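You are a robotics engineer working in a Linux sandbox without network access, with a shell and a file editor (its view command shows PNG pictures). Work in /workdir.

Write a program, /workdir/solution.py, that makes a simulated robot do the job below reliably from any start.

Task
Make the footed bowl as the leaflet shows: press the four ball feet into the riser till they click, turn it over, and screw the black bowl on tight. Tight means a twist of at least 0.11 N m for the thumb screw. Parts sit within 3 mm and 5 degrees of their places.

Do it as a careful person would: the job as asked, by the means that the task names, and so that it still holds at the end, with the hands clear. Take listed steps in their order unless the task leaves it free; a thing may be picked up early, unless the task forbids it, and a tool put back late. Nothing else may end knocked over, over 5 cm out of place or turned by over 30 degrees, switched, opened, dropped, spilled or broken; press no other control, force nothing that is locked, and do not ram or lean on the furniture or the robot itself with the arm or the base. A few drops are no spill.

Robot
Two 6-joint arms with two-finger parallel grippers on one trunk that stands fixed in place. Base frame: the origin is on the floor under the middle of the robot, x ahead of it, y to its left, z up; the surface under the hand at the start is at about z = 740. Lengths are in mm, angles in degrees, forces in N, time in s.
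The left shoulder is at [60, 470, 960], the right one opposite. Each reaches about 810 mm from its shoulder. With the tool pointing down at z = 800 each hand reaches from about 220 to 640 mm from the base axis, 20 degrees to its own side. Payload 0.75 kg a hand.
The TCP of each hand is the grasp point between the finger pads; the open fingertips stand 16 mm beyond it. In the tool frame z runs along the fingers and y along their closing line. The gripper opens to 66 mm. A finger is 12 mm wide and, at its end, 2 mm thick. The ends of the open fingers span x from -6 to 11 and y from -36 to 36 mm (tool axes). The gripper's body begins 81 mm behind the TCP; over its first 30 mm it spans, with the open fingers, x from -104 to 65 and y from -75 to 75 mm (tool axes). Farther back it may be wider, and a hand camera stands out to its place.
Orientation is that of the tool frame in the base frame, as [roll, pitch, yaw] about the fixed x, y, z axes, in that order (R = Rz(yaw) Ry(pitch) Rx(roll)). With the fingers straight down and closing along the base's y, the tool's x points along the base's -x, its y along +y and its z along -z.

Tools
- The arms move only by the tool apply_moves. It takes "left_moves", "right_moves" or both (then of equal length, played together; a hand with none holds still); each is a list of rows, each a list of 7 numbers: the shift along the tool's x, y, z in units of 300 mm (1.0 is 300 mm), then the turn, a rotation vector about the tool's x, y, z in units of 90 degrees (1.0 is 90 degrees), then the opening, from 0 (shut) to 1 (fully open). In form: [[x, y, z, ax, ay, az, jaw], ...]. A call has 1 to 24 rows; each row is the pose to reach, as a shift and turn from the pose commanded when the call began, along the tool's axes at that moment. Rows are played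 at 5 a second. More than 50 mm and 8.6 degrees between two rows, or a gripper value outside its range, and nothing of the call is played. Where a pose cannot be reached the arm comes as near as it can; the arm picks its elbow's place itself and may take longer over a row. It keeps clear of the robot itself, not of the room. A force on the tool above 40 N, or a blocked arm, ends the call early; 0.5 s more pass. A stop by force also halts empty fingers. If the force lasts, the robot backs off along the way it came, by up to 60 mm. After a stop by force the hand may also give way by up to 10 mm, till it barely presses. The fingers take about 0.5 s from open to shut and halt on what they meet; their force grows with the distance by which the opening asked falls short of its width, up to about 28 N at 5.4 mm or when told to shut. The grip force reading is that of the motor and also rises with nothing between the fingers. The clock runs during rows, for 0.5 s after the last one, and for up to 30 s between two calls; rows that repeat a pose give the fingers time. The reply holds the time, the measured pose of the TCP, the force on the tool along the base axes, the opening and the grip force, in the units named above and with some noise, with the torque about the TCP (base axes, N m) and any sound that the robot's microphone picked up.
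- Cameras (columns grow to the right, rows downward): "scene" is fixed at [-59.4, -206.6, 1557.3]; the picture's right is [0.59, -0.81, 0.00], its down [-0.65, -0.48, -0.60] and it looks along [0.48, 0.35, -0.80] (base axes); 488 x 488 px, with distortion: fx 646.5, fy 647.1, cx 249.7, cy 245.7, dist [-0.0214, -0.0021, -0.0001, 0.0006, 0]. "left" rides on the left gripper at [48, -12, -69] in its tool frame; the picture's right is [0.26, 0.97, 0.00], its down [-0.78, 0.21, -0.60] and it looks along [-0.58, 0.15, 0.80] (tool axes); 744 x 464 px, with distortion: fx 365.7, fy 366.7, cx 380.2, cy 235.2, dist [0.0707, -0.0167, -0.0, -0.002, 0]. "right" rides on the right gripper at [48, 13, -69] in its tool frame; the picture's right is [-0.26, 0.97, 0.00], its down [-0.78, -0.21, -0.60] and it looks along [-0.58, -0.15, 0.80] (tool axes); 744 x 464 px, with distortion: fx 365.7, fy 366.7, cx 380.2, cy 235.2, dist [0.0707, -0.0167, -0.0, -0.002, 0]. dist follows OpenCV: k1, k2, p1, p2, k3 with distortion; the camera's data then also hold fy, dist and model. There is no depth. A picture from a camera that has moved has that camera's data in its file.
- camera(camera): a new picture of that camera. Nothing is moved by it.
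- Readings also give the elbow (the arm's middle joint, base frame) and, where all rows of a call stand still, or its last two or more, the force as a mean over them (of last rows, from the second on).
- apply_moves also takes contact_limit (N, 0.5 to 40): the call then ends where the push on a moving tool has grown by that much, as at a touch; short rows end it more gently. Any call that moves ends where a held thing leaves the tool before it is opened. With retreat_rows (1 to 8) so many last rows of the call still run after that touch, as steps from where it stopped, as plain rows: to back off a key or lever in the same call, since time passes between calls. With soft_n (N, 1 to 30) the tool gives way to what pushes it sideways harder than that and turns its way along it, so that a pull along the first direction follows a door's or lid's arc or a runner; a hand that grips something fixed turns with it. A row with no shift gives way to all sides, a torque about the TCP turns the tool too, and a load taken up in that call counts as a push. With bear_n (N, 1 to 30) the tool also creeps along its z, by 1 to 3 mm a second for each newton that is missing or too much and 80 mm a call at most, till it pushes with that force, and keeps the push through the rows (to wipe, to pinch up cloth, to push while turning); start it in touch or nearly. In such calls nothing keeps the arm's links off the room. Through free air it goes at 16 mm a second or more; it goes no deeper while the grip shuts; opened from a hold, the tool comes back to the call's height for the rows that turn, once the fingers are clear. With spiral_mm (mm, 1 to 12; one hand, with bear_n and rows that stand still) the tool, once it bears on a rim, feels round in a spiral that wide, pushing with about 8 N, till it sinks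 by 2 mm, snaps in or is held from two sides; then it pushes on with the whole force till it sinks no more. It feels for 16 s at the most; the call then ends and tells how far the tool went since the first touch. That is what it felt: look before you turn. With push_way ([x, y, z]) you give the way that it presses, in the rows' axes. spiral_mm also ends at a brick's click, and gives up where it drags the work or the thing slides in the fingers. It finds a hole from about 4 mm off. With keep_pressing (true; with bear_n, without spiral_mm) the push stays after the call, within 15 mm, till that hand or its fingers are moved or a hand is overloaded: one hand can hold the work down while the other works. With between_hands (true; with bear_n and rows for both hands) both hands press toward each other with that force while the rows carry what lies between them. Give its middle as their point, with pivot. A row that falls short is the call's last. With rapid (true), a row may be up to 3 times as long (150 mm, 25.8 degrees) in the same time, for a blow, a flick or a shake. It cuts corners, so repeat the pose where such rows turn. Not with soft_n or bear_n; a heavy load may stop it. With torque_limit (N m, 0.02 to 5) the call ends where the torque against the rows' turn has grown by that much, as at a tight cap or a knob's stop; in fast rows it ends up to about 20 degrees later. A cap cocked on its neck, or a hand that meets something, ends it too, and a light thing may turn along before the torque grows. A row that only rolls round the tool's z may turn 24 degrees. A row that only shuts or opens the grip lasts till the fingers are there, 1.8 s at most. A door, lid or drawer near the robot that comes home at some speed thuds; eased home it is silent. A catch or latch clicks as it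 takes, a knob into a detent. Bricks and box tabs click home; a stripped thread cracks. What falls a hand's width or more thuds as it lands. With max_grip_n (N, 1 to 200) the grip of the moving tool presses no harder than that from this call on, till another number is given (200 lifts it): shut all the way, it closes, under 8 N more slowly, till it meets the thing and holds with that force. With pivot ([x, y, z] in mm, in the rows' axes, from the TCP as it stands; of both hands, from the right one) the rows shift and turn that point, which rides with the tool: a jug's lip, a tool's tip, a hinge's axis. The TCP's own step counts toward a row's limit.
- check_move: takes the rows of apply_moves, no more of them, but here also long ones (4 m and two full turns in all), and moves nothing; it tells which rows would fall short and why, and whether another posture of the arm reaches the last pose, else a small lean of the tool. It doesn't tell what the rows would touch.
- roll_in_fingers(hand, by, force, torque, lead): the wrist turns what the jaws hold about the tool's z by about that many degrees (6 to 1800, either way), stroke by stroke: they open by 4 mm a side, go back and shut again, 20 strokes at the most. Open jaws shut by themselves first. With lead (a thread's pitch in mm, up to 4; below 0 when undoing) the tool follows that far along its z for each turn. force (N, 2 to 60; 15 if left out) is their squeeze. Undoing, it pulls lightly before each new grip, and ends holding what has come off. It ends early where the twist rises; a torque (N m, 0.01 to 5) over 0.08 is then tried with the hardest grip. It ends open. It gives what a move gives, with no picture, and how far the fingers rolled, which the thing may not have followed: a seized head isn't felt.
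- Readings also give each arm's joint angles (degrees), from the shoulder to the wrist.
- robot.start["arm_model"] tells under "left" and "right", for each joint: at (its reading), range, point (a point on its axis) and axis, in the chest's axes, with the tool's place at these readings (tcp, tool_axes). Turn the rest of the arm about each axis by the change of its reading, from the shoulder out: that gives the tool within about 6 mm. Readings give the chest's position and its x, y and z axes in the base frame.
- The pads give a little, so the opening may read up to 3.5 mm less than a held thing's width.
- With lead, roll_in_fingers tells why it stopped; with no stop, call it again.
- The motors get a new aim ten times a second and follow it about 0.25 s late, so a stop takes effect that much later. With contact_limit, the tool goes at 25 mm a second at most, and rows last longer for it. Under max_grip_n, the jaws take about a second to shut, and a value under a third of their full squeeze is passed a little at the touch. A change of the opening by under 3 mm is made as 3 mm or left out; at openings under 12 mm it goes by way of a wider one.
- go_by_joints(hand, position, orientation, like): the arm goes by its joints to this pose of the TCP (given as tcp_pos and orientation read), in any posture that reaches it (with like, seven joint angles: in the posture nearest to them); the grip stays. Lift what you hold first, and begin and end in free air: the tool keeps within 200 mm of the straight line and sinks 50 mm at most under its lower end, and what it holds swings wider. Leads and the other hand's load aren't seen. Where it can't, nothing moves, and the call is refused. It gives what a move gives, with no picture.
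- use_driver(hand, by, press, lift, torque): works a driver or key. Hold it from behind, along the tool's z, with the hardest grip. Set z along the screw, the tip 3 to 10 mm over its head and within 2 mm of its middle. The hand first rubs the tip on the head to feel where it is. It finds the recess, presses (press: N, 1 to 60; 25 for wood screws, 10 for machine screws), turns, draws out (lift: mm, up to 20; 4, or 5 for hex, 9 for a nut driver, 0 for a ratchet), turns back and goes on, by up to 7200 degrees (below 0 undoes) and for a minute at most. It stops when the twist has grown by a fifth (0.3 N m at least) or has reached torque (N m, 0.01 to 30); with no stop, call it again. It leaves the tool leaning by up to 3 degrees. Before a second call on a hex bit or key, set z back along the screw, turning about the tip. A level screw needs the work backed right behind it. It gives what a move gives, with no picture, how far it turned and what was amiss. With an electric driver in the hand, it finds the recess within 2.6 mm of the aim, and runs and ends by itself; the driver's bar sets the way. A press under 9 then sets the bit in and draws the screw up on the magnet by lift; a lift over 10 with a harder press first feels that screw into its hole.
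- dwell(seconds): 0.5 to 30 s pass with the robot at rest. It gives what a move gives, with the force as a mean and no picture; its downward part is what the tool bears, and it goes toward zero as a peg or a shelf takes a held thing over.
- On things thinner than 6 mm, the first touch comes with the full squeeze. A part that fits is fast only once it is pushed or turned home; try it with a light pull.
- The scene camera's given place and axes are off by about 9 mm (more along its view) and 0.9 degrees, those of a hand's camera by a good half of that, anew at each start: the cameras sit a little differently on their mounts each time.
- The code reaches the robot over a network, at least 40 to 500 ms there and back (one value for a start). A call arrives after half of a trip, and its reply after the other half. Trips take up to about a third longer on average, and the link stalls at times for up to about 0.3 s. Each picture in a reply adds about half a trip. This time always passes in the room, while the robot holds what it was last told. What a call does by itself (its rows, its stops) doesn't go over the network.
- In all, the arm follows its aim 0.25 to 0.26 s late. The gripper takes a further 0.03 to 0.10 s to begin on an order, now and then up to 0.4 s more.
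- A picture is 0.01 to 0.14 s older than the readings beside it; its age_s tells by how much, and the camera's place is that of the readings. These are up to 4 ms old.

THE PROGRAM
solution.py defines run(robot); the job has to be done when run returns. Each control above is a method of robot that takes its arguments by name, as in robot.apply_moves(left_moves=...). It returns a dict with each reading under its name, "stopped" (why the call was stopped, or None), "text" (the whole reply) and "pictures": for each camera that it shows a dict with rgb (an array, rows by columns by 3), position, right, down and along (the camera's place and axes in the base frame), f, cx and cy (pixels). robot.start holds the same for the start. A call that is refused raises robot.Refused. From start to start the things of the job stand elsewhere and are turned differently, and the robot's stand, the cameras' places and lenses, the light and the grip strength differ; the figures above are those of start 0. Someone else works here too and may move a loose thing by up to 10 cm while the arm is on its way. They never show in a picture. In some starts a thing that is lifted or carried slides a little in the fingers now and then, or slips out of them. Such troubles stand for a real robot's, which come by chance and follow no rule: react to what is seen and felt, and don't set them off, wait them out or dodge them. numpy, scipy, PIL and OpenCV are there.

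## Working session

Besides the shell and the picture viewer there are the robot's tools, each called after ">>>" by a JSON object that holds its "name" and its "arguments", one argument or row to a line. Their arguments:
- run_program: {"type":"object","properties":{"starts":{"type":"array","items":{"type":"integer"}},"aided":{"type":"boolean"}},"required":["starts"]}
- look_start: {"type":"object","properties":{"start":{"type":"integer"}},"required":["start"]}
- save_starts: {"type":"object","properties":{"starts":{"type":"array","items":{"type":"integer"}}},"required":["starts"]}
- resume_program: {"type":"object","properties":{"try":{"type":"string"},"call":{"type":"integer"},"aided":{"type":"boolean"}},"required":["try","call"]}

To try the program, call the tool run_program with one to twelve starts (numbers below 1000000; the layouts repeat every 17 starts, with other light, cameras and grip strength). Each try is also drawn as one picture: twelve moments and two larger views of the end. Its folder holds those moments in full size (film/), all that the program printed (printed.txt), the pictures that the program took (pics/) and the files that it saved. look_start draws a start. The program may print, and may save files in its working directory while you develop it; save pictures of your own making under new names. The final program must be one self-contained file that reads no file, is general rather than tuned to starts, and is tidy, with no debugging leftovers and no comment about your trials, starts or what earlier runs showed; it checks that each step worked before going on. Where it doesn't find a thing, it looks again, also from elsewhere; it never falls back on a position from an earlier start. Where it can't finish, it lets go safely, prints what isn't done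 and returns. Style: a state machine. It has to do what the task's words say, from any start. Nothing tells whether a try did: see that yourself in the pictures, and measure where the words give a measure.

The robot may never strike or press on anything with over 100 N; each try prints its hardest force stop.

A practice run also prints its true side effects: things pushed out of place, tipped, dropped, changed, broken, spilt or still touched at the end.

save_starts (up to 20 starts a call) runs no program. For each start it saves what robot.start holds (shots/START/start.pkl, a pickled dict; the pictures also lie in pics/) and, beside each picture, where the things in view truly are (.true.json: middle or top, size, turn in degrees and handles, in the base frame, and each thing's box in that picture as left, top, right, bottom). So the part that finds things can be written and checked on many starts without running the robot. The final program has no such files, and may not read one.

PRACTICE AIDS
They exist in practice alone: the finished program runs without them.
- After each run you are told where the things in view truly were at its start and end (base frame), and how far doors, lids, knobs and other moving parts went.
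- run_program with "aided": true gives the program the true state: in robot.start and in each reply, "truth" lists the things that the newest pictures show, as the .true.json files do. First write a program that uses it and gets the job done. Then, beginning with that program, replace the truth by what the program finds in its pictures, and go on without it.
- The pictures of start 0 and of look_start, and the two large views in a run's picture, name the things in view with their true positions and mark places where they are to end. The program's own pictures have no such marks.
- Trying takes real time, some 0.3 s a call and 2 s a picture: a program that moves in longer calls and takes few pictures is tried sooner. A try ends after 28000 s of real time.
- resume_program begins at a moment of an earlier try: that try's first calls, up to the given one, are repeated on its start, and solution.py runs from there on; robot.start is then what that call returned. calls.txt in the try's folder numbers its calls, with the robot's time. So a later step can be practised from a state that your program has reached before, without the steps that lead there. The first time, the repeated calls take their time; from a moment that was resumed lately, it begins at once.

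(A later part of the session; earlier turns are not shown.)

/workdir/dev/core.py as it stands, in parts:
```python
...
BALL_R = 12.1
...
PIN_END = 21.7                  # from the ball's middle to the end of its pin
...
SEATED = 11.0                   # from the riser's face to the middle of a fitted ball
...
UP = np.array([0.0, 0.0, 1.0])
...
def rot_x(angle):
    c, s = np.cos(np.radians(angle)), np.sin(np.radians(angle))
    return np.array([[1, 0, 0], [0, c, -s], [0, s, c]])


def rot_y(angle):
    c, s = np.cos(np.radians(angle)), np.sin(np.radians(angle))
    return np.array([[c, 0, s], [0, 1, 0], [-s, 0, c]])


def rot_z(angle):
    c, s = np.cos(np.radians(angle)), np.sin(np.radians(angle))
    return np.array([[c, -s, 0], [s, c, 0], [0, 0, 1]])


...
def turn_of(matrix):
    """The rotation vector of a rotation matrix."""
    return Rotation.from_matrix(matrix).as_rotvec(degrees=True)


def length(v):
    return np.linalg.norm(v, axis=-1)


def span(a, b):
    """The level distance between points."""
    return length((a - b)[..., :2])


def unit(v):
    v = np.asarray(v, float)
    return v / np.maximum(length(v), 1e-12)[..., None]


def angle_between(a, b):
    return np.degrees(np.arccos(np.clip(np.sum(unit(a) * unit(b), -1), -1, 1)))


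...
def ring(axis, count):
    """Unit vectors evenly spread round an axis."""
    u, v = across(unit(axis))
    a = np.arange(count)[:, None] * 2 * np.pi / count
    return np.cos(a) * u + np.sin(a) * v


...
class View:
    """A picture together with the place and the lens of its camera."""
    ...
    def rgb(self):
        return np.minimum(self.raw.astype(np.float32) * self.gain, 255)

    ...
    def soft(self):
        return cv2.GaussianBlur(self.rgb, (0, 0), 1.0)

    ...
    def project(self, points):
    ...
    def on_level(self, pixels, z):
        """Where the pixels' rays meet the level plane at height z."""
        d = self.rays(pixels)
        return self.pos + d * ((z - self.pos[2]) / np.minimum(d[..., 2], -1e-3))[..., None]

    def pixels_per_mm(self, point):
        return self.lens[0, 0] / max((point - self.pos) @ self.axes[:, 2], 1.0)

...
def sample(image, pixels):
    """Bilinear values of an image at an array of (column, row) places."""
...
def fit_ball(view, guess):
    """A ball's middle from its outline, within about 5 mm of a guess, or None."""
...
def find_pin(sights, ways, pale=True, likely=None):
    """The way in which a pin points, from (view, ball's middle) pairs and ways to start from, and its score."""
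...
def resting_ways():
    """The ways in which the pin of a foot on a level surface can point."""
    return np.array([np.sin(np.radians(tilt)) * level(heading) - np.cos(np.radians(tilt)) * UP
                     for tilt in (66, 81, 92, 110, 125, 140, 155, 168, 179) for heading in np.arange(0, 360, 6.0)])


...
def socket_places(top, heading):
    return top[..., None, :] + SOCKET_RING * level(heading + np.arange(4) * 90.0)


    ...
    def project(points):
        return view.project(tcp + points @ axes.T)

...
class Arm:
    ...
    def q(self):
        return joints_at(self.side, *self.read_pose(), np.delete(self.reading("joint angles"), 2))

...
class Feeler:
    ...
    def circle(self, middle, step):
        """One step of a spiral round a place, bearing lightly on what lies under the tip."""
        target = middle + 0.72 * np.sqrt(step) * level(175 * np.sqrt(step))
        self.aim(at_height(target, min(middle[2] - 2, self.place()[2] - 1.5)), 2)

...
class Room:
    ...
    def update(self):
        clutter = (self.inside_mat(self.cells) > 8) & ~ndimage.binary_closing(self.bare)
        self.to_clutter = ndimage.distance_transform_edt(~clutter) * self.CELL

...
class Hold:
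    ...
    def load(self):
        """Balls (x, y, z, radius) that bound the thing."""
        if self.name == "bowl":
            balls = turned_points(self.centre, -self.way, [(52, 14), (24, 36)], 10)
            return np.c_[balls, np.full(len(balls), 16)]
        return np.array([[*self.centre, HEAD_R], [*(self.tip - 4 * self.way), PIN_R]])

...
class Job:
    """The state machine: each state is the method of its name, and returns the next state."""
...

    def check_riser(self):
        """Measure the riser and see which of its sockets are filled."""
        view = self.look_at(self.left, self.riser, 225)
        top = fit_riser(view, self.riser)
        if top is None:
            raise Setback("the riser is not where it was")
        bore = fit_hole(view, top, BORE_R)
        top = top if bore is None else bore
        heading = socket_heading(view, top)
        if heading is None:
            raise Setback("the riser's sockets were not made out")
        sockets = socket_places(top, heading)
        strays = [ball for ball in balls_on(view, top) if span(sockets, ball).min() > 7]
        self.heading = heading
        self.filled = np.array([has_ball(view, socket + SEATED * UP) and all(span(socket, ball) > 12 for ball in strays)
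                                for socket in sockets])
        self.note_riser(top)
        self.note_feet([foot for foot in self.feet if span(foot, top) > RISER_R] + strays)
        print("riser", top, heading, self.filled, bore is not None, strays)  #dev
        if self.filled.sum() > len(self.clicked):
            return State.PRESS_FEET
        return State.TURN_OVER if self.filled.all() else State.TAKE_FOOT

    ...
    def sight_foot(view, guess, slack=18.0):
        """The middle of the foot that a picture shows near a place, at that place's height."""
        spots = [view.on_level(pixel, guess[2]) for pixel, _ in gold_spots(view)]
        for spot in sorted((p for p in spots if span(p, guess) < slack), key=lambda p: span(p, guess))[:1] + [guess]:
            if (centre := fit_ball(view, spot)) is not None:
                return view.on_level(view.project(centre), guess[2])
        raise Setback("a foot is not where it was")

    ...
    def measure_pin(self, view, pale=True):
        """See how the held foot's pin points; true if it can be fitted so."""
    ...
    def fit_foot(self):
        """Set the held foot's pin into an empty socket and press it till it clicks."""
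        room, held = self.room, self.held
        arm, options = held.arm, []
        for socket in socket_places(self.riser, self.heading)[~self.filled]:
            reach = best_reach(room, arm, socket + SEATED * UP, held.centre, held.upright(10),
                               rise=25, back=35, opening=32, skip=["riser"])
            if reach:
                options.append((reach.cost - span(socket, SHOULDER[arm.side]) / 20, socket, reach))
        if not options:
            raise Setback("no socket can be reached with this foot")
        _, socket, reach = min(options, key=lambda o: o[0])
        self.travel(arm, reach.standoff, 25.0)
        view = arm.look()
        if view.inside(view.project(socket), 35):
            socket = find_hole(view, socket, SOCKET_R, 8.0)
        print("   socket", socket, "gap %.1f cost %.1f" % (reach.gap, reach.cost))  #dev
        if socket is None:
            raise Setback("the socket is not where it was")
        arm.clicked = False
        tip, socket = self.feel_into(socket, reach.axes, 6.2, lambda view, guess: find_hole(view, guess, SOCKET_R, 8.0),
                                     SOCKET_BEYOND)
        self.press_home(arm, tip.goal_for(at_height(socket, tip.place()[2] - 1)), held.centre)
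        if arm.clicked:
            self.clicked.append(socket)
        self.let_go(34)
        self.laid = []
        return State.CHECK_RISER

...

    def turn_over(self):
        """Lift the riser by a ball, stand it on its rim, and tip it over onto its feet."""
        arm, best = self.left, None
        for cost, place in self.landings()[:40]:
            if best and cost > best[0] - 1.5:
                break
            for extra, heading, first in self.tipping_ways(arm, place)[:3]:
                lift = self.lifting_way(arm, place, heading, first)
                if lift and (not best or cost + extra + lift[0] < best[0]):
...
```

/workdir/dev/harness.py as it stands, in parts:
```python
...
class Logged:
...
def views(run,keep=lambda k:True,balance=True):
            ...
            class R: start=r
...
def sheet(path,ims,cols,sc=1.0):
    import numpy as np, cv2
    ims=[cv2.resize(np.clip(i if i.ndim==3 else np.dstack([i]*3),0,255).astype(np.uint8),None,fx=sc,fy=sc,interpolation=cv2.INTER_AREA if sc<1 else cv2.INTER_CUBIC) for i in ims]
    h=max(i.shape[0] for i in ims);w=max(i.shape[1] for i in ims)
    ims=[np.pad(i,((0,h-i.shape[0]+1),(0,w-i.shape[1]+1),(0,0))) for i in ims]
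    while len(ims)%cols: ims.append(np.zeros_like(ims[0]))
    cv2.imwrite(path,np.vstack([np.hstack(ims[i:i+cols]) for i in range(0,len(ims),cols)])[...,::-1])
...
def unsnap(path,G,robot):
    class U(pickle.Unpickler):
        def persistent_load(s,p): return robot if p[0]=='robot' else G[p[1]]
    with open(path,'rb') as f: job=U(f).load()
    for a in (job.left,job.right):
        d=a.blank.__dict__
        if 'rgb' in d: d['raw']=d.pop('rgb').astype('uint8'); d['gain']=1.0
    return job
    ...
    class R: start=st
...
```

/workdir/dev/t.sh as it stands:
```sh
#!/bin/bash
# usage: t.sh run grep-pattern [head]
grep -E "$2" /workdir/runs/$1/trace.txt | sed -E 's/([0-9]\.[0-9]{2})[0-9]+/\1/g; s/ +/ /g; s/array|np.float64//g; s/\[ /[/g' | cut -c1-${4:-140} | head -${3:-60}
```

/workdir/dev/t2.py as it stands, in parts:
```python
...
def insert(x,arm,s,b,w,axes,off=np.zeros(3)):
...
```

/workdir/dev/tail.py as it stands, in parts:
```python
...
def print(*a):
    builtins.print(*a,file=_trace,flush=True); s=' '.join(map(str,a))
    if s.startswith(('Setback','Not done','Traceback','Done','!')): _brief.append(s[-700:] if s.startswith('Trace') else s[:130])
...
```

View /workdir/tmp/a.png

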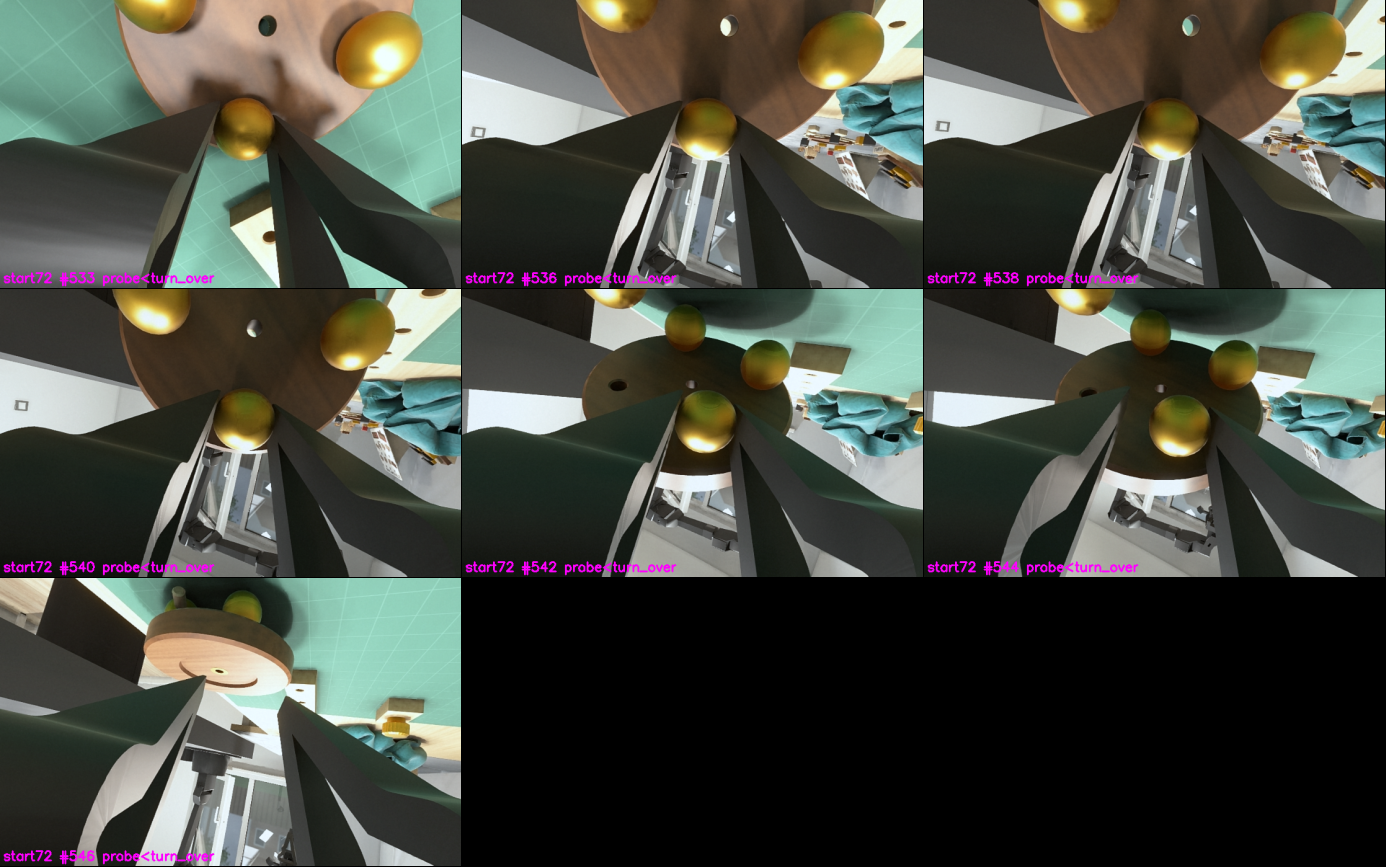

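```bash
cd /workdir; dev/t.sh 047_start71 'FIT_FOOT|socket|in after|pushed|PRESS|^riser|in hand|TURN' 60 150 | head -42; cat > tmp/q21.py <<'EOF'
import sys; sys.path.insert(0,'tmp')
from q11 import *
run=sys.argv[1]; n=0
for name,k,r in load(run):
    if name.startswith('note') or name=='start': continue
    n+=1
    H=[l for l in r.get('text','').splitlines() if l.startswith('heard')]
    if H: print(n,r['time'],H,r.get('left_wrist_force'))
EOF
python3 tmp/q21.py 047_start72; python3 tmp/q21.py 047_start71
```

```text
riser [430. 235. 767.] 0.96
riser [430.2 232.4 767. ] 45.0 [False False False False] True []
 in hand [5.4 0.3 9.2] [5.9 0. 8.3] alpha 39.8 side 1.4 score 2.2
-- FIT_FOOT #61 t124
 socket [457. 205.5 767. ] gap 35.3 cost 0.2
 in hand [5.3 0.2 9.2] [6. -0.1 7.9] alpha 38.6 side 1.9 score 1.7
 in after 0 [0.7 -0.7 -10. ]
 pushed 18 True [3.9 -5.2 11.8] [456.9 205.5 777.4]
riser [429.3 235.2 767. ] 42.0 [False False False True] True []
 in hand [4.4 0.3 10.6] [5.3 -0.1 9. ] alpha 39.7 side -0.1 score 2.2
-- FIT_FOOT #123 t224
 socket [457.6 260.7 767. ] gap 24.7 cost 0.2
 in hand [4.4 0.3 10.6] [5.3 -0.1 9. ] alpha 38.5 side -0.1 score 1.6
 in after 4 [1.6 0.6 -6.6]
 pushed 57 False [8.3 -4.8 34.1] [457.3 269. 773.1]
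riser [424. 239.2 767. ] 44.0 [True False False True] True []
-- PRESS_FEET #247 t360
 pushed 36 False [3.6 -0.1 36.8] [449.6 267.2 776.6]
riser [424. 239.2 767. ] 44.0 [True False False True] True []
 in hand [4.8 0.3 9.1] [5.5 0.1 7.9] alpha 37.0 side 1.3 score 2.1
-- FIT_FOOT #303 t446
 socket [396.7 212.8 767. ] gap 8.8 cost 0.2
 in hand [4.7 0.5 8.9] [5.6 0. 7.1] alpha 36.1 side 1.4 score 1.4
 in after 3 [-0.2 -0.6 -9.6]
 pushed 27 True [1. -2. 18.4] [396.7 211.5 777.5]
riser [423.1 237.7 767. ] 43.5 [True False True True] True []
 in hand [5.3 0.5 8.6] [6.5 -0.1 6.4] alpha 44.0 side 0.1 score 1.1
-- FIT_FOOT #373 t566
 socket [396.9 265.3 767. ] gap 7.1 cost 0.2
 in hand [5.3 0.4 8.7] [6.4 -0.1 6.6] alpha 44.2 side 0.9 score 1.5
 in after 1 [0.8 -0.2 -10.6]
 pushed 15 True [-2.1 5.9 13.6] [397.2 265.4 777. ]
riser [423.6 237.9 767. ] 44.0 [True True True True] True []
-- TURN_OVER #399 t600
riser [425. 235. 767.] 0.94
riser [423.1 237.2 767. ] 44.5 [False True True True] True []
 in hand [5.7 0.3 8.9] [6.2 0. 7.8] alpha 42.7 side -3.5 score 2.2
-- FIT_FOOT #456 t726
 socket [450.2 263.8 767. ] gap 17.2 cost 0.1
 in hand [5.9 0.3 9. ] [6.8 -0.2 7.2] alpha 38.8 side -2.9 score 1.5
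 in hand [4.3 0.5 8.1] [4.9 0.2 7. ] alpha 38.8 side -2.9 score 0.5
 in hand [4.2 0.5 8.1] [4.8 0.2 7. ] alpha 38.8 side -2.9 score 0.4
93 165.7 ['heard: snap'] [5.7, -1.2, 21.4]
369 562.9 ['heard: snap'] [1.4, -0.6, 18.4]
443 689.1 ['heard: snap'] [2.5, 1.3, 17.8]
517 814.2 ['heard: snap'] [7.1, -3.9, 18.9]
518 815.2 ['heard: pop'] [0.4, -0.2, 0.0]
81 148.2 ['heard: snap'] [3.9, -5.2, 11.8]
329 476.5 ['heard: snap'] [1.0, -2.0, 18.4]
394 591.3 ['heard: snap'] [-2.1, 5.9, 13.6]
689 1034.2 ['heard: snap'] [7.4, -0.7, 14.0]
```

```bash
cd /workdir; cat > tmp/q22.py <<'EOF'
import sys; sys.path.insert(0,'tmp')
from q11 import *
import collections
C=collections.Counter()
for d in sorted(glob.glob('runs/03[34]_*')+glob.glob('runs/04[457]_*')):
    if not os.path.exists(d+'/log.pkl'): continue
    run=d[5:]; n=0
    S=sorted((int(os.path.basename(s).split('_')[0]),os.path.basename(s)) for s in glob.glob(d+'/*.state'))
    for name,k,r in load(run):
        if name.startswith('note') or name=='start': continue
        n+=1
        for l in r.get('text','').splitlines():
            if l.startswith('heard'):
                st=[s for a,s in S if a<n][-1].split('_',1)[1][:-6]; C[l,st]+=1
                if 'snap' not in l or st not in('FIT_FOOT','PRESS_FEET'): print(run,n,st,l)
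print(C)
EOF
python3 tmp/q22.py; cat > tmp/q23.py <<'EOF'
import sys; sys.path.insert(0,'tmp')
from q11 import *
vs=views('047_start71',lambda q:123<q['n']<=410 and (q['n']<250 and 'feel_into' in q['tag'] or 'check_riser' in q['tag'] or 'turn_over' in q['tag']))
ims=[]
for v in vs:
    x,y=v.project(np.array([453,263,775.])).astype(int); h=int(28*v.pixels_per_mm(np.array([453,263,775.])))
    im=np.pad(255*(v.rgb/255)**0.7,((h,h),(h,h),(0,0)))[y:y+2*h,x:x+2*h]; im=cv2.resize(im,(280,280)); cv2.putText(im,str(v.info['n'])+v.tag[:18],(2,14),0,.5,(255,0,255)); ims.append(im)
sheet('tmp/a.png',ims,5,1)
EOF
python3 tmp/q23.py; dev/t.sh 047_start71 '.' 600 150 | sed -n '/FIT_FOOT #123/,/PRESS_FEET/p'
```

```text
034_start16 1151 SURVEY heard: thud
034_start18 188 LAY_DOWN heard: thud
034_start19 124 FIT_FOOT heard: thud
034_start25 447 FIT_FOOT heard: thud
044_start49 256 FIT_FOOT heard: thud
045_start59 160 LAY_DOWN heard: thud
045_start66 62 LAY_DOWN heard: thud
045_start66 155 FIT_FOOT heard: pop
047_start72 518 FIT_FOOT heard: pop
Counter({('heard: snap', 'FIT_FOOT'): 140, ('heard: snap', 'PRESS_FEET'): 11, ('heard: thud', 'LAY_DOWN'): 3, ('heard: thud', 'FIT_FOOT'): 3, ('heard: pop', 'FIT_FOOT'): 2, ('heard: thud', 'SURVEY'): 1})
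-- FIT_FOOT #123 t224
 socket [457.6 260.7 767. ] gap 24.7 cost 0.2
 hole [458.2 261.1 767. ]
 in hand [4.4 0.3 10.6] [5.3 -0.1 9. ] alpha 38.5 side -0.1 score 1.6
 not in [0.2 -0. -2.3]
 hole [457.4 260.3 767. ]
 not in [1.4 0.1 -4.4]
 hole [456.2 259.9 767. ]
 not in [0.7 -0. -4.3]
 hole [456.8 259.6 767. ]
 not in [1.1 0. -4.5]
 hole [457.4 259.3 767. ]
 in after 4 [1.6 0.6 -6.6]
 pushed 57 False [8.3 -4.8 34.1] [457.3 269. 773.1]
-- CHECK_RISER #245 t356
riser [424. 239.2 767. ] 44.0 [True False False True] True []
-- PRESS_FEET #247 t360
```

View /workdir/tmp/a.png

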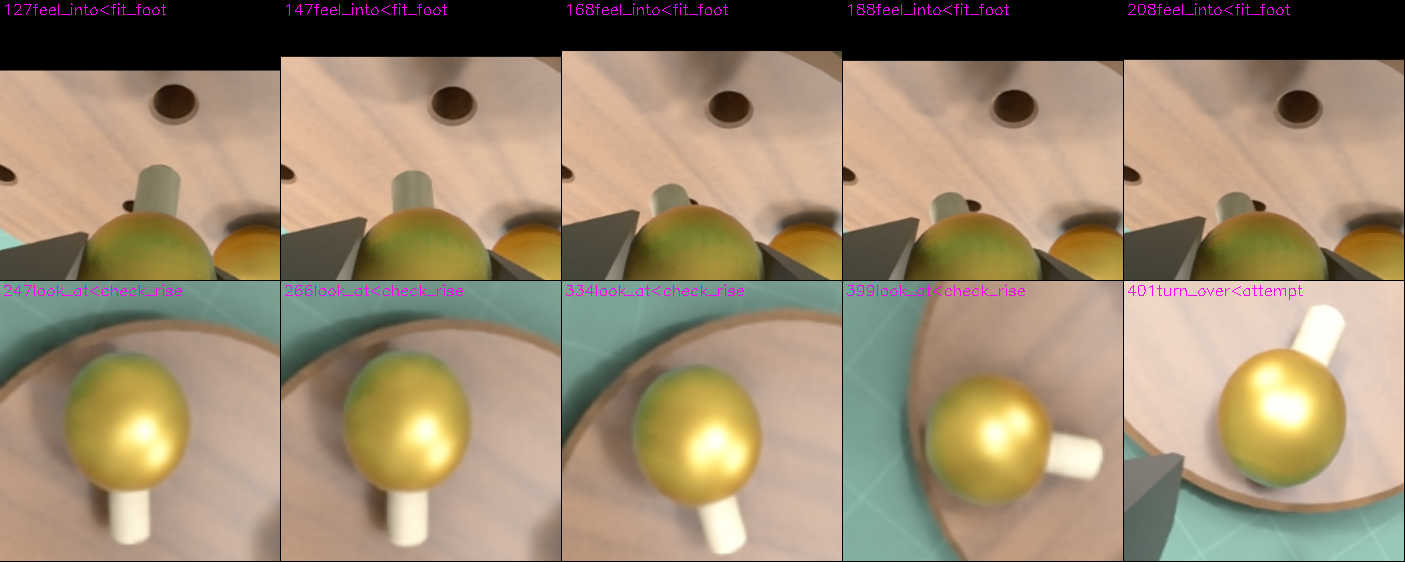

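```bash
cd /workdir; cat > tmp/q24.py <<'EOF'
import sys; sys.path.insert(0,'tmp')
from q11 import *
out=[]
for d in sorted(glob.glob('runs/04[457]_*')):
    run=d[5:]
    S=sorted((int(os.path.basename(s).split('_')[0]),s) for s in glob.glob(d+'/*.state'))
    n=0; R=[]
    for name,k,r in load(run):
        if name.startswith('note') or name=='start': continue
        n+=1
        if name=='apply_moves' and 'left_moves' in k and 'refused' not in r: R.append((n,r))
    snaps=[i for i,(n,r) in enumerate(R) if 'heard: snap' in r['text']]
    done='Done' in open(d+'/trace.txt').read()
    if done and len(snaps)!=4: print(run,'snaps',len(snaps))
    for i in snaps:
        n=R[i][0]; st=[s for a,s in S if a<n][-1]
        if 'FIT' not in st: continue
        job=unsnap(st,vars(core),None); c=job.held.centre
        def P(r):
            ro,pi,ya=r['left_orientation']; A=rot_z(ya)@rot_y(pi)@rot_x(ro); return np.array(r['left_tcp_pos'])+A@c,A
        (a,A),(b,B),(e,E)=P(R[i][1]),P(R[i+1][1]),P(R[i+2][1])
        out.append(np.r_[b-a,length(turn_of(B@A.T)),R[i][1]['left_wrist_force'][2],R[i+1][1]['left_wrist_force'][2],(e-b)[2]])
        if 'pop' in R[i+1][1]['text']: print('POP',run,n,out[-1])
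out=np.array(out); print(np.percentile(np.c_[length(out[:,:2]),out[:,2:]],[5,25,50,75,95,100],axis=0))
EOF
python3 tmp/q24.py; dev/t.sh 045_start66 '.' 600 150 | sed -n '/FIT_FOOT/,$p' | head -30; python3 tmp/q21.py 045_start66
```

```text
POP 045_start66 154 [-2.32  0.9   0.91  0.71 20.9   1.2   0.81]
POP 047_start72 517 [-1.28 -0.42  1.01  0.52 18.9   0.    0.11]
[[ 0.11 -0.31  0.1   8.18 -3.4  -1.1 ]
 [ 0.5   0.    0.18 11.22 -2.2  -0.  ]
 [ 1.11  0.3   0.32 14.8  -1.15  0.3 ]
 [ 2.04  0.8   0.51 17.8   0.4   0.81]
 [ 3.08  1.82  0.71 21.4   6.47  1.78]
 [ 6.39  4.45  0.85 25.9   8.6   3.77]]
-- FIT_FOOT #130 t312
 socket [455.9 105.1 767. ] gap 17.8 cost 0.2
 hole [455.7 105. 767. ]
 in hand [3.1 0.3 7.6] [2.7 0.4 8.1] alpha 50.4 side -9.1 score 1.2
 in after 0 [2.3 -1.2 -9.5]
 pushed 33 True [7.2 -3.6 20.9] [457.1 105.1 778.4]
-- CHECK_RISER #157 t354
riser [428.3 131.5 767. ] 44.5 [False False False True] True []
-- TAKE_FOOT #160 t361
 raised 0.0
foot [300.3 -98.3 761.1] tilt 86 heading -100 left fit lean 40 gap 4.0 cost 1.1
 held at [2.4 0.1 12.1] 22.6
 in hand [2.3 0.2 12. ] [3.7 -0.2 9.7] alpha 40.4 side 2.0 score 1.5
-- FIT_FOOT #177 t401
 socket [454.3 157.7 767. ] gap 10.0 cost 0.3
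 hole [454.2 157.6 767. ]
 in hand [2. 0.4 11.8] [3.2 0.1 10. ] alpha 39.9 side 6.2 score 1.4
 in after 0 [0.7 -0. -8.2]
 pushed 15 True [3.8 -1.4 9.9] [452.7 158.3 777.3]
-- CHECK_RISER #198 t436
riser [425.1 131. 767. ] 46.0 [True False False True] True []
-- TAKE_FOOT #200 t442
 raised -0.0
foot [542.7 62.1 761.1] tilt 84 heading -66 left fit lean 40 gap 4.0 cost 0.9
 held at [4.4 0.1 10.5] 22.6
 in hand [4.2 0.1 10.4] [5.5 -0.2 8.3] alpha 40.1 side -0.2 score 2.5
-- FIT_FOOT #217 t475
 socket [398.2 102.8 767. ] gap 22.7 cost 0.2
 hole [398.2 102.8 767. ]
 in hand [4.3 0.1 10.4] [5.6 -0.3 8.3] alpha 39.0 side 0.0 score 1.4
62 145.5 ['heard: thud'] [1.1, 0.0, -0.6]
154 348.6 ['heard: snap'] [7.2, -3.6, 20.9]
155 350.0 ['heard: pop'] [0.5, 1.9, 1.2]
195 430.6 ['heard: snap'] [3.8, -1.4, 9.9]
235 503.5 ['heard: snap'] [-0.7, 1.9, 12.8]
304 651.6 ['heard: snap'] [3.2, -4.4, 9.3]
```

```bash
cd /workdir; cat > tmp/q25.py <<'EOF'
import sys; sys.path.insert(0,'tmp')
from q11 import *
import re
res=[]
for d in sorted(glob.glob('runs/04[57]_*')):
    run=d[5:]
    T=open(d+'/trace.txt').read().split('\n-- ')
    info=[]
    for a,b in zip(T,T[1:]):
        m=re.search(r'riser \[(.*?)\] (\S+) \[(.*?)\]',a)
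        if a.startswith('CHECK_RISER') and m: info.append((int(re.search(r'#(\d+)',b)[1]),np.array(m[1].split(),float),float(m[2]),[x=='True' for x in m[3].split()]))
    N={i[0]:i for i in info}
    for v in views(run,lambda q:'check_riser' in q['tag'] and q['n'] in N):
        n,top,h,f=N[v.info['n']]
        for s in socket_places(top,h)[f]:
            c=fit_ball(v,s+SEATED*UP); ok=c is not None
            c=v.on_level(v.project(c),s[2]+SEATED) if ok else s+SEATED*UP
            way,sc=find_pin([(v,c)],resting_ways()); res.append((sc,run,n,ok,angle_between(way,-UP)))
res.sort(reverse=True); print(len(res),np.percentile([r[0] for r in res],[50,90,99]),sum(not r[3] for r in res))
for r in res[:14]: print(r)
EOF
python3 tmp/q25.py; cat > tmp/q26.py <<'EOF'
import sys; sys.path.insert(0,'tmp')
from q11 import *
run='047_start71'
for st,a,b in (('123',123,245),('456',456,610)):
  job=unsnap('runs/'+run+'/%s_FIT_FOOT.state'%st,vars(core),None); held=job.held
  for v in views(run,lambda q:a<q['n']<=b and 'feel_into' in q['tag']):
    tcp,axes=v.tool; seen=fit_ball(v,tcp+axes@held.centre); c=tcp+axes@held.centre if seen is None else seen
    ways = np.array([axes @ rot_x(side) @ rot_y(lean) @ UP for lean in range(0, 75, 3) for side in range(-42, 43, 3)])
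    o=[]
    for likely in (axes@held.way,None):
        way,score=find_pin([(v,c)],ways,False,likely); w=way@axes; o+=[np.degrees(np.arctan2(w[0],w[2])),np.degrees(np.arcsin(w[1])),score]
    print(v.info['n'],seen is not None,np.array(o))
EOF
python3 tmp/q26.py
```

```text
276 [1.42 2.31 2.45] 0
(np.float32(2.5127811), '045_start61', 311, True, np.float64(164.64165339196387))
(np.float32(2.4689643), '045_start65', 264, True, np.float64(168.85228381306896))
(np.float32(2.4689462), '047_start69', 282, True, np.float64(169.68566057447214))
(np.float32(2.4465756), '045_start64', 403, True, np.float64(169.83156394356953))
(np.float32(2.4402869), '045_start65', 280, True, np.float64(169.89986340546142))
(np.float32(2.4354193), '047_start68', 295, True, np.float64(175.21541458188287))
(np.float32(2.4325826), '045_start65', 264, True, np.float64(174.278811318619))
(np.float32(2.413412), '047_start69', 282, True, np.float64(172.99359945191634))
(np.float32(2.4038608), '045_start64', 361, True, np.float64(165.17409934846862))
(np.float32(2.400967), '047_start68', 295, True, np.float64(166.16003511365798))
(np.float32(2.3926022), '045_start65', 280, True, np.float64(172.71961996457458))
(np.float32(2.392018), '047_start68', 115, True, np.float64(173.44945176279583))
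(np.float32(2.3917208), '047_start69', 229, True, np.float64(167.96909132648256))
(np.float32(2.3870754), '047_start76', 151, True, np.float64(174.69448561120885))
127 True [38.48 -0.12  1.6  38.34 -0.08  1.62]
147 False [ 29.5  -12.07   0.31  22.11  -9.44   1.2 ]
168 False [42.5   0.13  0.26 71.14 -6.43  0.35]
188 False [ 42.98  -0.46   0.21  18.24 -32.04   0.41]
208 False [ 42.43  -0.19   0.24   9.94 -28.71   0.41]
460 True [38.7  -2.9   1.52 38.34 -2.83  1.69]
480 False [ 38.09 -17.11   0.28  21.46 -10.85   1.27]
500 False [ 42.    -4.27   0.28  21.61 -11.04   1.27]
520 True [ 40.39  -5.99   0.34  24.29 -11.99   1.28]
535 True [ 40.76  -8.05   0.34  23.35 -12.43   1.29]
550 True [ 41.22  -2.48   0.34  23.19 -12.25   1.29]
570 False [ 40.61  -5.45   0.25  84.94 -12.23   0.36]
590 True [ 41.87   0.42   0.29  12.45 -14.85   0.84]
```

```bash
cd /workdir; cat > tmp/q27.py <<'EOF'
import sys; sys.path.insert(0,'tmp')
from q11 import *
run='047_start72'
job=unsnap('runs/'+run+'/139_FIT_FOOT.state',vars(core),None); held=job.held
vs=views(run,lambda q:136<q['n']<=262 and ('feel_into' in q['tag'] or 'fit_foot' in q['tag'] or q['n']==139))
ims=[]
for v in vs[:10]:
    job.measure_pin(v,v is vs[0])
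    tcp,ax=v.tool; x,y=v.project(tcp+ax@np.array([14,0,22.])).astype(int)
    im=(255*(v.rgb/255)**0.7).astype(np.uint8).copy()
    tip=tcp+ax@held.tip
    for p in v.project(tip+4*ring(ax@held.way,16)): cv2.circle(im,(int(p[0]*16),int(p[1]*16)),10,(255,0,0),-1,cv2.LINE_AA,4)
    im=np.pad(im,((90,90),(90,90),(0,0)))[y:y+180,x:x+180]; ims.append(im)
sheet('tmp/a.png',ims,5,1.7)
EOF
python3 tmp/q27.py; dev/t.sh 047_start72 '.' 600 150 | sed -n '/FIT_FOOT #139/,/RECOVER/p' | grep "hole\|not in"; sed -i 's/find_pin(\[(v,c)\],resting_ways())/find_pin([(v,c)],resting_ways()[:240])/' tmp/q25.py; python3 tmp/q25.py
```

```text
   in hand [4.04 0.11 8.53] [ 5.12 -0.28  6.68] alpha 39.4 side 1.8 score 2.5
   in hand [4.08 0.1  8.55] [4.03 0.12 8.64] alpha 42.1 side 9.9 score 1.2
   in hand [4.08 0.06 8.56] [ 5.29 -0.37  6.5 ] alpha 41.4 side 11.3 score 1.8
   in hand [4.08 0.01 8.57] [ 5.19 -0.39  6.68] alpha 41.4 side 11.6 score 2.0
   in hand [4.12 0.04 8.59] [ 5.09 -0.3   6.93] alpha 41.2 side 11.4 score 2.0
   in hand [4.08 0.   8.57] [ 5.11 -0.36  6.82] alpha 41.4 side 11.6 score 1.9
   in hand [ 4.09 -0.    8.58] [ 5.15 -0.38  6.76] alpha 41.4 side 11.6 score 2.0
   in hand [ 4.05 -0.01  8.56] [3.91 0.04 8.79] alpha 42.9 side 11.4 score 2.0
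   in hand [4.12 0.03 8.59] [ 5.12 -0.33  6.87] alpha 41.4 side 11.6 score 2.1
   in hand [ 4.06 -0.05  8.57] [ 5.04 -0.4   6.88] alpha 41.4 side 11.6 score 2.0
 hole [474.5 214.9 767. ]
 not in [1.3 0.5 -0.9]
 hole [474.7 214.4 767. ]
 not in [0.3 -1.1 0.7]
 hole [474.6 214.4 767. ]
 not in [1.4 0.1 -0.6]
 hole [476.5 213.3 767. ]
 not in [1.7 -0.2 -0.1]
 hole [475.4 212. 767. ]
 not in [0.3 -0.9 0.9]
 hole [475.4 212. 767. ]
 not in [0. -2.5 1.1]
 hole [475.5 212. 767. ]
 not in [1.2 -0.9 0.9]
 hole [475.4 212. 767. ]
 not in [1. -0.5 -0.6]
Setback in fit_foot: the foot did not find its hole
276 [0.68 0.79 0.86] 0
(np.float32(0.942304), '045_start58', 170, True, np.float64(82.75073612766))
(np.float32(0.906401), '047_start71', 696, True, np.float64(67.56558064896508))
(np.float32(0.8634534), '045_start63', 258, True, np.float64(93.4090630779367))
(np.float32(0.8594188), '047_start73', 338, True, np.float64(70.15053336019545))
(np.float32(0.85122216), '045_start67', 314, True, np.float64(87.3873055481325))
(np.float32(0.8431691), '047_start72', 523, True, np.float64(66.36528193905545))
(np.float32(0.84214634), '045_start65', 280, True, np.float64(89.91637105252353))
(np.float32(0.8378999), '047_start77', 394, True, np.float64(98.50528207479248))
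(np.float32(0.833238), '045_start67', 224, True, np.float64(105.35480020744185))
(np.float32(0.8301355), '045_start67', 281, True, np.float64(86.84857757557117))
(np.float32(0.8266243), '045_start66', 311, True, np.float64(106.38280334211923))
(np.float32(0.823127), '045_start59', 320, True, np.float64(100.60093118586201))
(np.float32(0.818915), '047_start70', 112, True, np.float64(62.17604368767069))
(np.float32(0.8182812), '045_start67', 573, True, np.float64(79.8434567543537))
```

View /workdir/tmp/a.png

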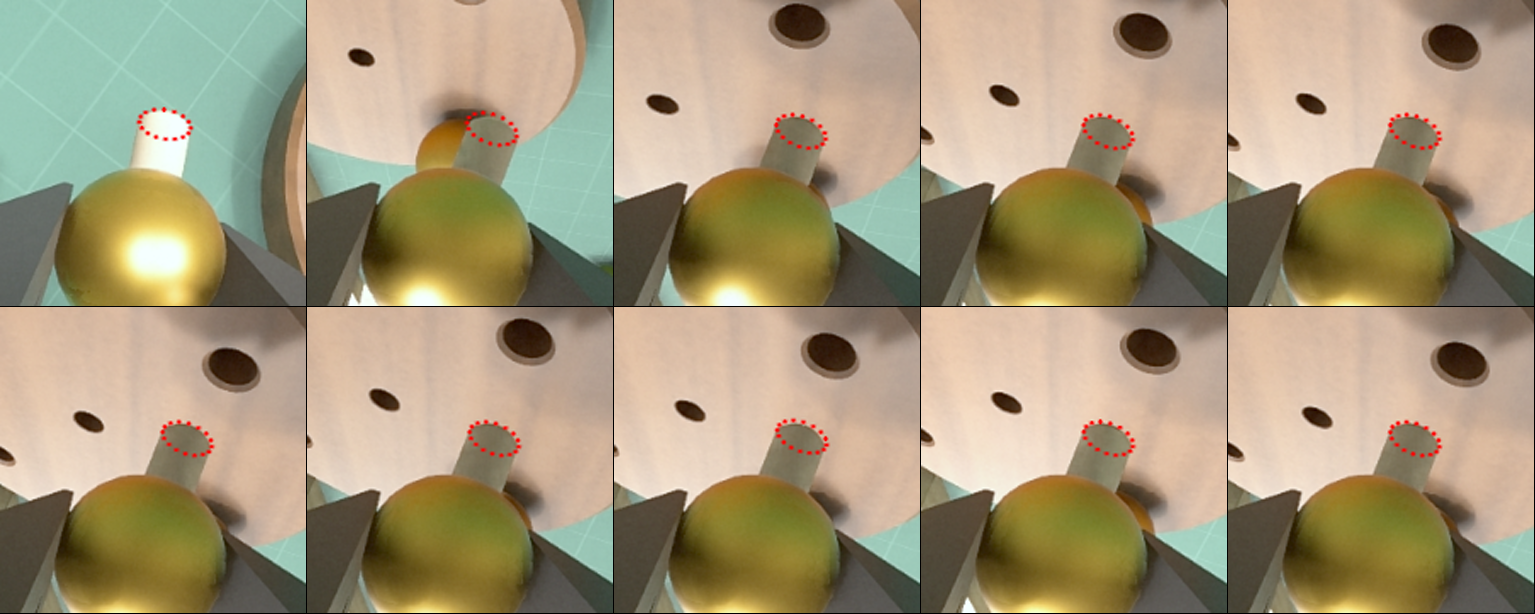

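```bash
cd /workdir; cat > tmp/q25.py <<'EOF'
import sys; sys.path.insert(0,'tmp')
from q11 import *
import re
res=[]
def paleness(v,c):
    ways=resting_ways()[:240]
    pts=c+np.array([15.5,17.5,19.5])[:,None,None]*ways
    side=unit(np.cross(ways,c-v.pos))
    blue=np.log(v.soft[...,2]+10)
    f=lambda p:sample(blue,v.project(p))
    on=np.minimum(f(pts+2*side),f(pts-2*side)); off=np.maximum(f(pts+6.5*side),f(pts-6.5*side))
    free=length(np.cross(unit(pts-v.pos),c-v.pos))>BALL_R+1
    return ((on-off)*free).min(0).max()
for d in sorted(glob.glob('runs/04[57]_*')):
    run=d[5:]
    T=open(d+'/trace.txt').read().split('\n-- ')
    info=[]
    for a,b in zip(T,T[1:]):
        m=re.search(r'riser \[(.*?)\] (\S+) \[(.*?)\]',a)
        if a.startswith('CHECK_RISER') and m: info.append((int(re.search(r'#(\d+)',b)[1]),np.array(m[1].split(),float),float(m[2]),[x=='True' for x in m[3].split()]))
    N={i[0]:i for i in info}
    for v in views(run,lambda q:'check_riser' in q['tag'] and q['n'] in N):
        n,top,h,f=N[v.info['n']]
        for s in socket_places(top,h)[f]:
            c=s+SEATED*UP
            true=run=='047_start71' and n<400 and span(s,np.array([451,265,0]))<10
            res.append((true,find_pin([(v,c)],resting_ways()[:240])[1],find_pin([(v,c)],resting_ways()[:240],False)[1],paleness(v,c)))
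res=np.array(res,float); print(res[res[:,0]>0]); print(np.percentile(res[res[:,0]==0],[50,90,99,100],axis=0))
EOF
python3 tmp/q25.py; sed -n '/def balls_on/,/^def [a-z]*(/p' parts/32_riser.py
```

```text
[[1.   0.46 2.17 0.43]
 [1.   0.55 2.1  0.39]
 [1.   0.52 1.92 0.41]
 [1.   0.74 2.12 0.71]]
[[0.   0.68 1.2  0.  ]
 [0.   0.79 1.52 0.04]
 [0.   0.87 1.62 0.06]
 [0.   0.96 1.65 0.08]]
def balls_on(view, top):
    """The middles of the balls that lie or sit on the riser's upper face."""
    spots = [(view.on_level(pixel, top[2] + BALL_R), radius) for pixel, radius in gold_spots(view)]
    return [ball for ball, radius in spots if span(ball, top) < RISER_R and radius > 9 * view.pixels_per_mm(ball)]


def socket_heading(view, top):
    """The heading from the riser's middle to a socket, from the holes and the balls on its face, or None."""
    headings = np.arange(0, 90, 0.5)
    middles = socket_places(top, headings[:, None])[:, :, None]

    def contrast(image, centres, spokes, radii):
        inner, outer = (view.project(centres + radius * spokes) for radius in radii)
        return ((sample(image, inner) - sample(image, outer)) * view.shows(outer)).mean(2)

    holes = -contrast(np.log(view.soft[..., 0] + 10), middles, ring(UP, 12), (3.0, 6.5))
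    balls = 3 * contrast(goldness(view.soft), middles + SEATED * UP, ring(top - view.pos, 12), (10.5, 14.0))
    scores = ndimage.gaussian_filter1d(np.clip(np.maximum(holes, balls), 0, 1.2).sum(1), 2, mode="wrap")
    return headings[scores.argmax()] if scores.max() > 1.0 else None
```

```bash
cd /workdir; cat > tmp/q28.py <<'EOF'
import sys; sys.path.insert(0,'tmp')
from q11 import *
import re
cases=[]
for d in sorted(glob.glob('runs/04[457]_*')+glob.glob('runs/034_*')):
    run=d[5:]
    T=open(d+'/trace.txt').read().split('\n-- ')
    info=[]
    for a,b in zip(T,T[1:]):
        m=re.search(r'foot \[(.*?)\] tilt (\S+) heading (\S+)',a)
        if a.startswith('TAKE_FOOT') and m:
            c=np.array(m[1].split(),float)
            if abs(c[2]-761.1)>1 or float(m[2])>90: info.append((int(re.search(r'#(\d+)',a)[1]),int(re.search(r'#(\d+)',b)[1]),c,float(m[2]),float(m[3])))
    if not info: continue
    V=views(run,lambda q:'look_twice' in q['tag'] and any(i[0]<q['n']<=i[1] for i in info))
    for a,b,c,t,h in info:
        vs=[v for v in V if a<v.info['n']<=b][:2]; S=[]
        for v in vs:
            try: p=Job.sight_foot(v,c,10)
            except Setback: p=c
            # crop the view to save memory
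            x,y=v.project(p).astype(int); x0,y0=max(x-90,0),max(y-90,0)
            w=View.__new__(View); w.pos,w.axes,w.dist,w.gain=v.pos,v.axes,v.dist,v.gain; w.lens=v.lens.copy(); w.lens[:2,2]-=[x0,y0]
            w.raw=v.raw[y0:y+90,x0:x+90].copy(); w.fingers=v.fingers[y0:y+90,x0:x+90].copy(); S.append((w.__dict__.copy(),p))
        cases.append((run,a,t,h,S))
pickle.dump(cases,open('tmp/pins.pkl','wb')); print(len(cases))
EOF
python3 tmp/q28.py; cat > tmp/q29.py <<'EOF'
import sys; sys.path.insert(0,'tmp')
from q11 import *
cases=pickle.load(open('tmp/pins.pkl','rb'))
def V(d): v=View.__new__(View); v.__dict__.update(d); return v
ims=[]
for i,(run,a,t,h,S) in enumerate(cases):
    S=[(V(d),p) for d,p in S]; way,sc=find_pin(S,resting_ways()); row=[]
    for v,p in S:
        im=v.rgb.astype(np.uint8).copy()
        for q in v.project(p+PIN_END*way+4*ring(way,10)): cv2.circle(im,(int(q[0]*16),int(q[1]*16)),12,(255,0,0),-1,cv2.LINE_AA,4)
        x,y=v.project(p).astype(int); row.append(np.pad(im,((60,60),(60,60),(0,0)))[y:y+120,x:x+120])
    im=np.hstack(row).copy(); cv2.putText(im,'%d %s t%d s%.1f'%(i,run[4:],angle_between(way,-UP),sc),(2,12),0,.42,(0,0,255)); ims.append(im)
sheet('tmp/a.png',ims,6,1.05)
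EOF
python3 tmp/q29.py
```

```text
44
```

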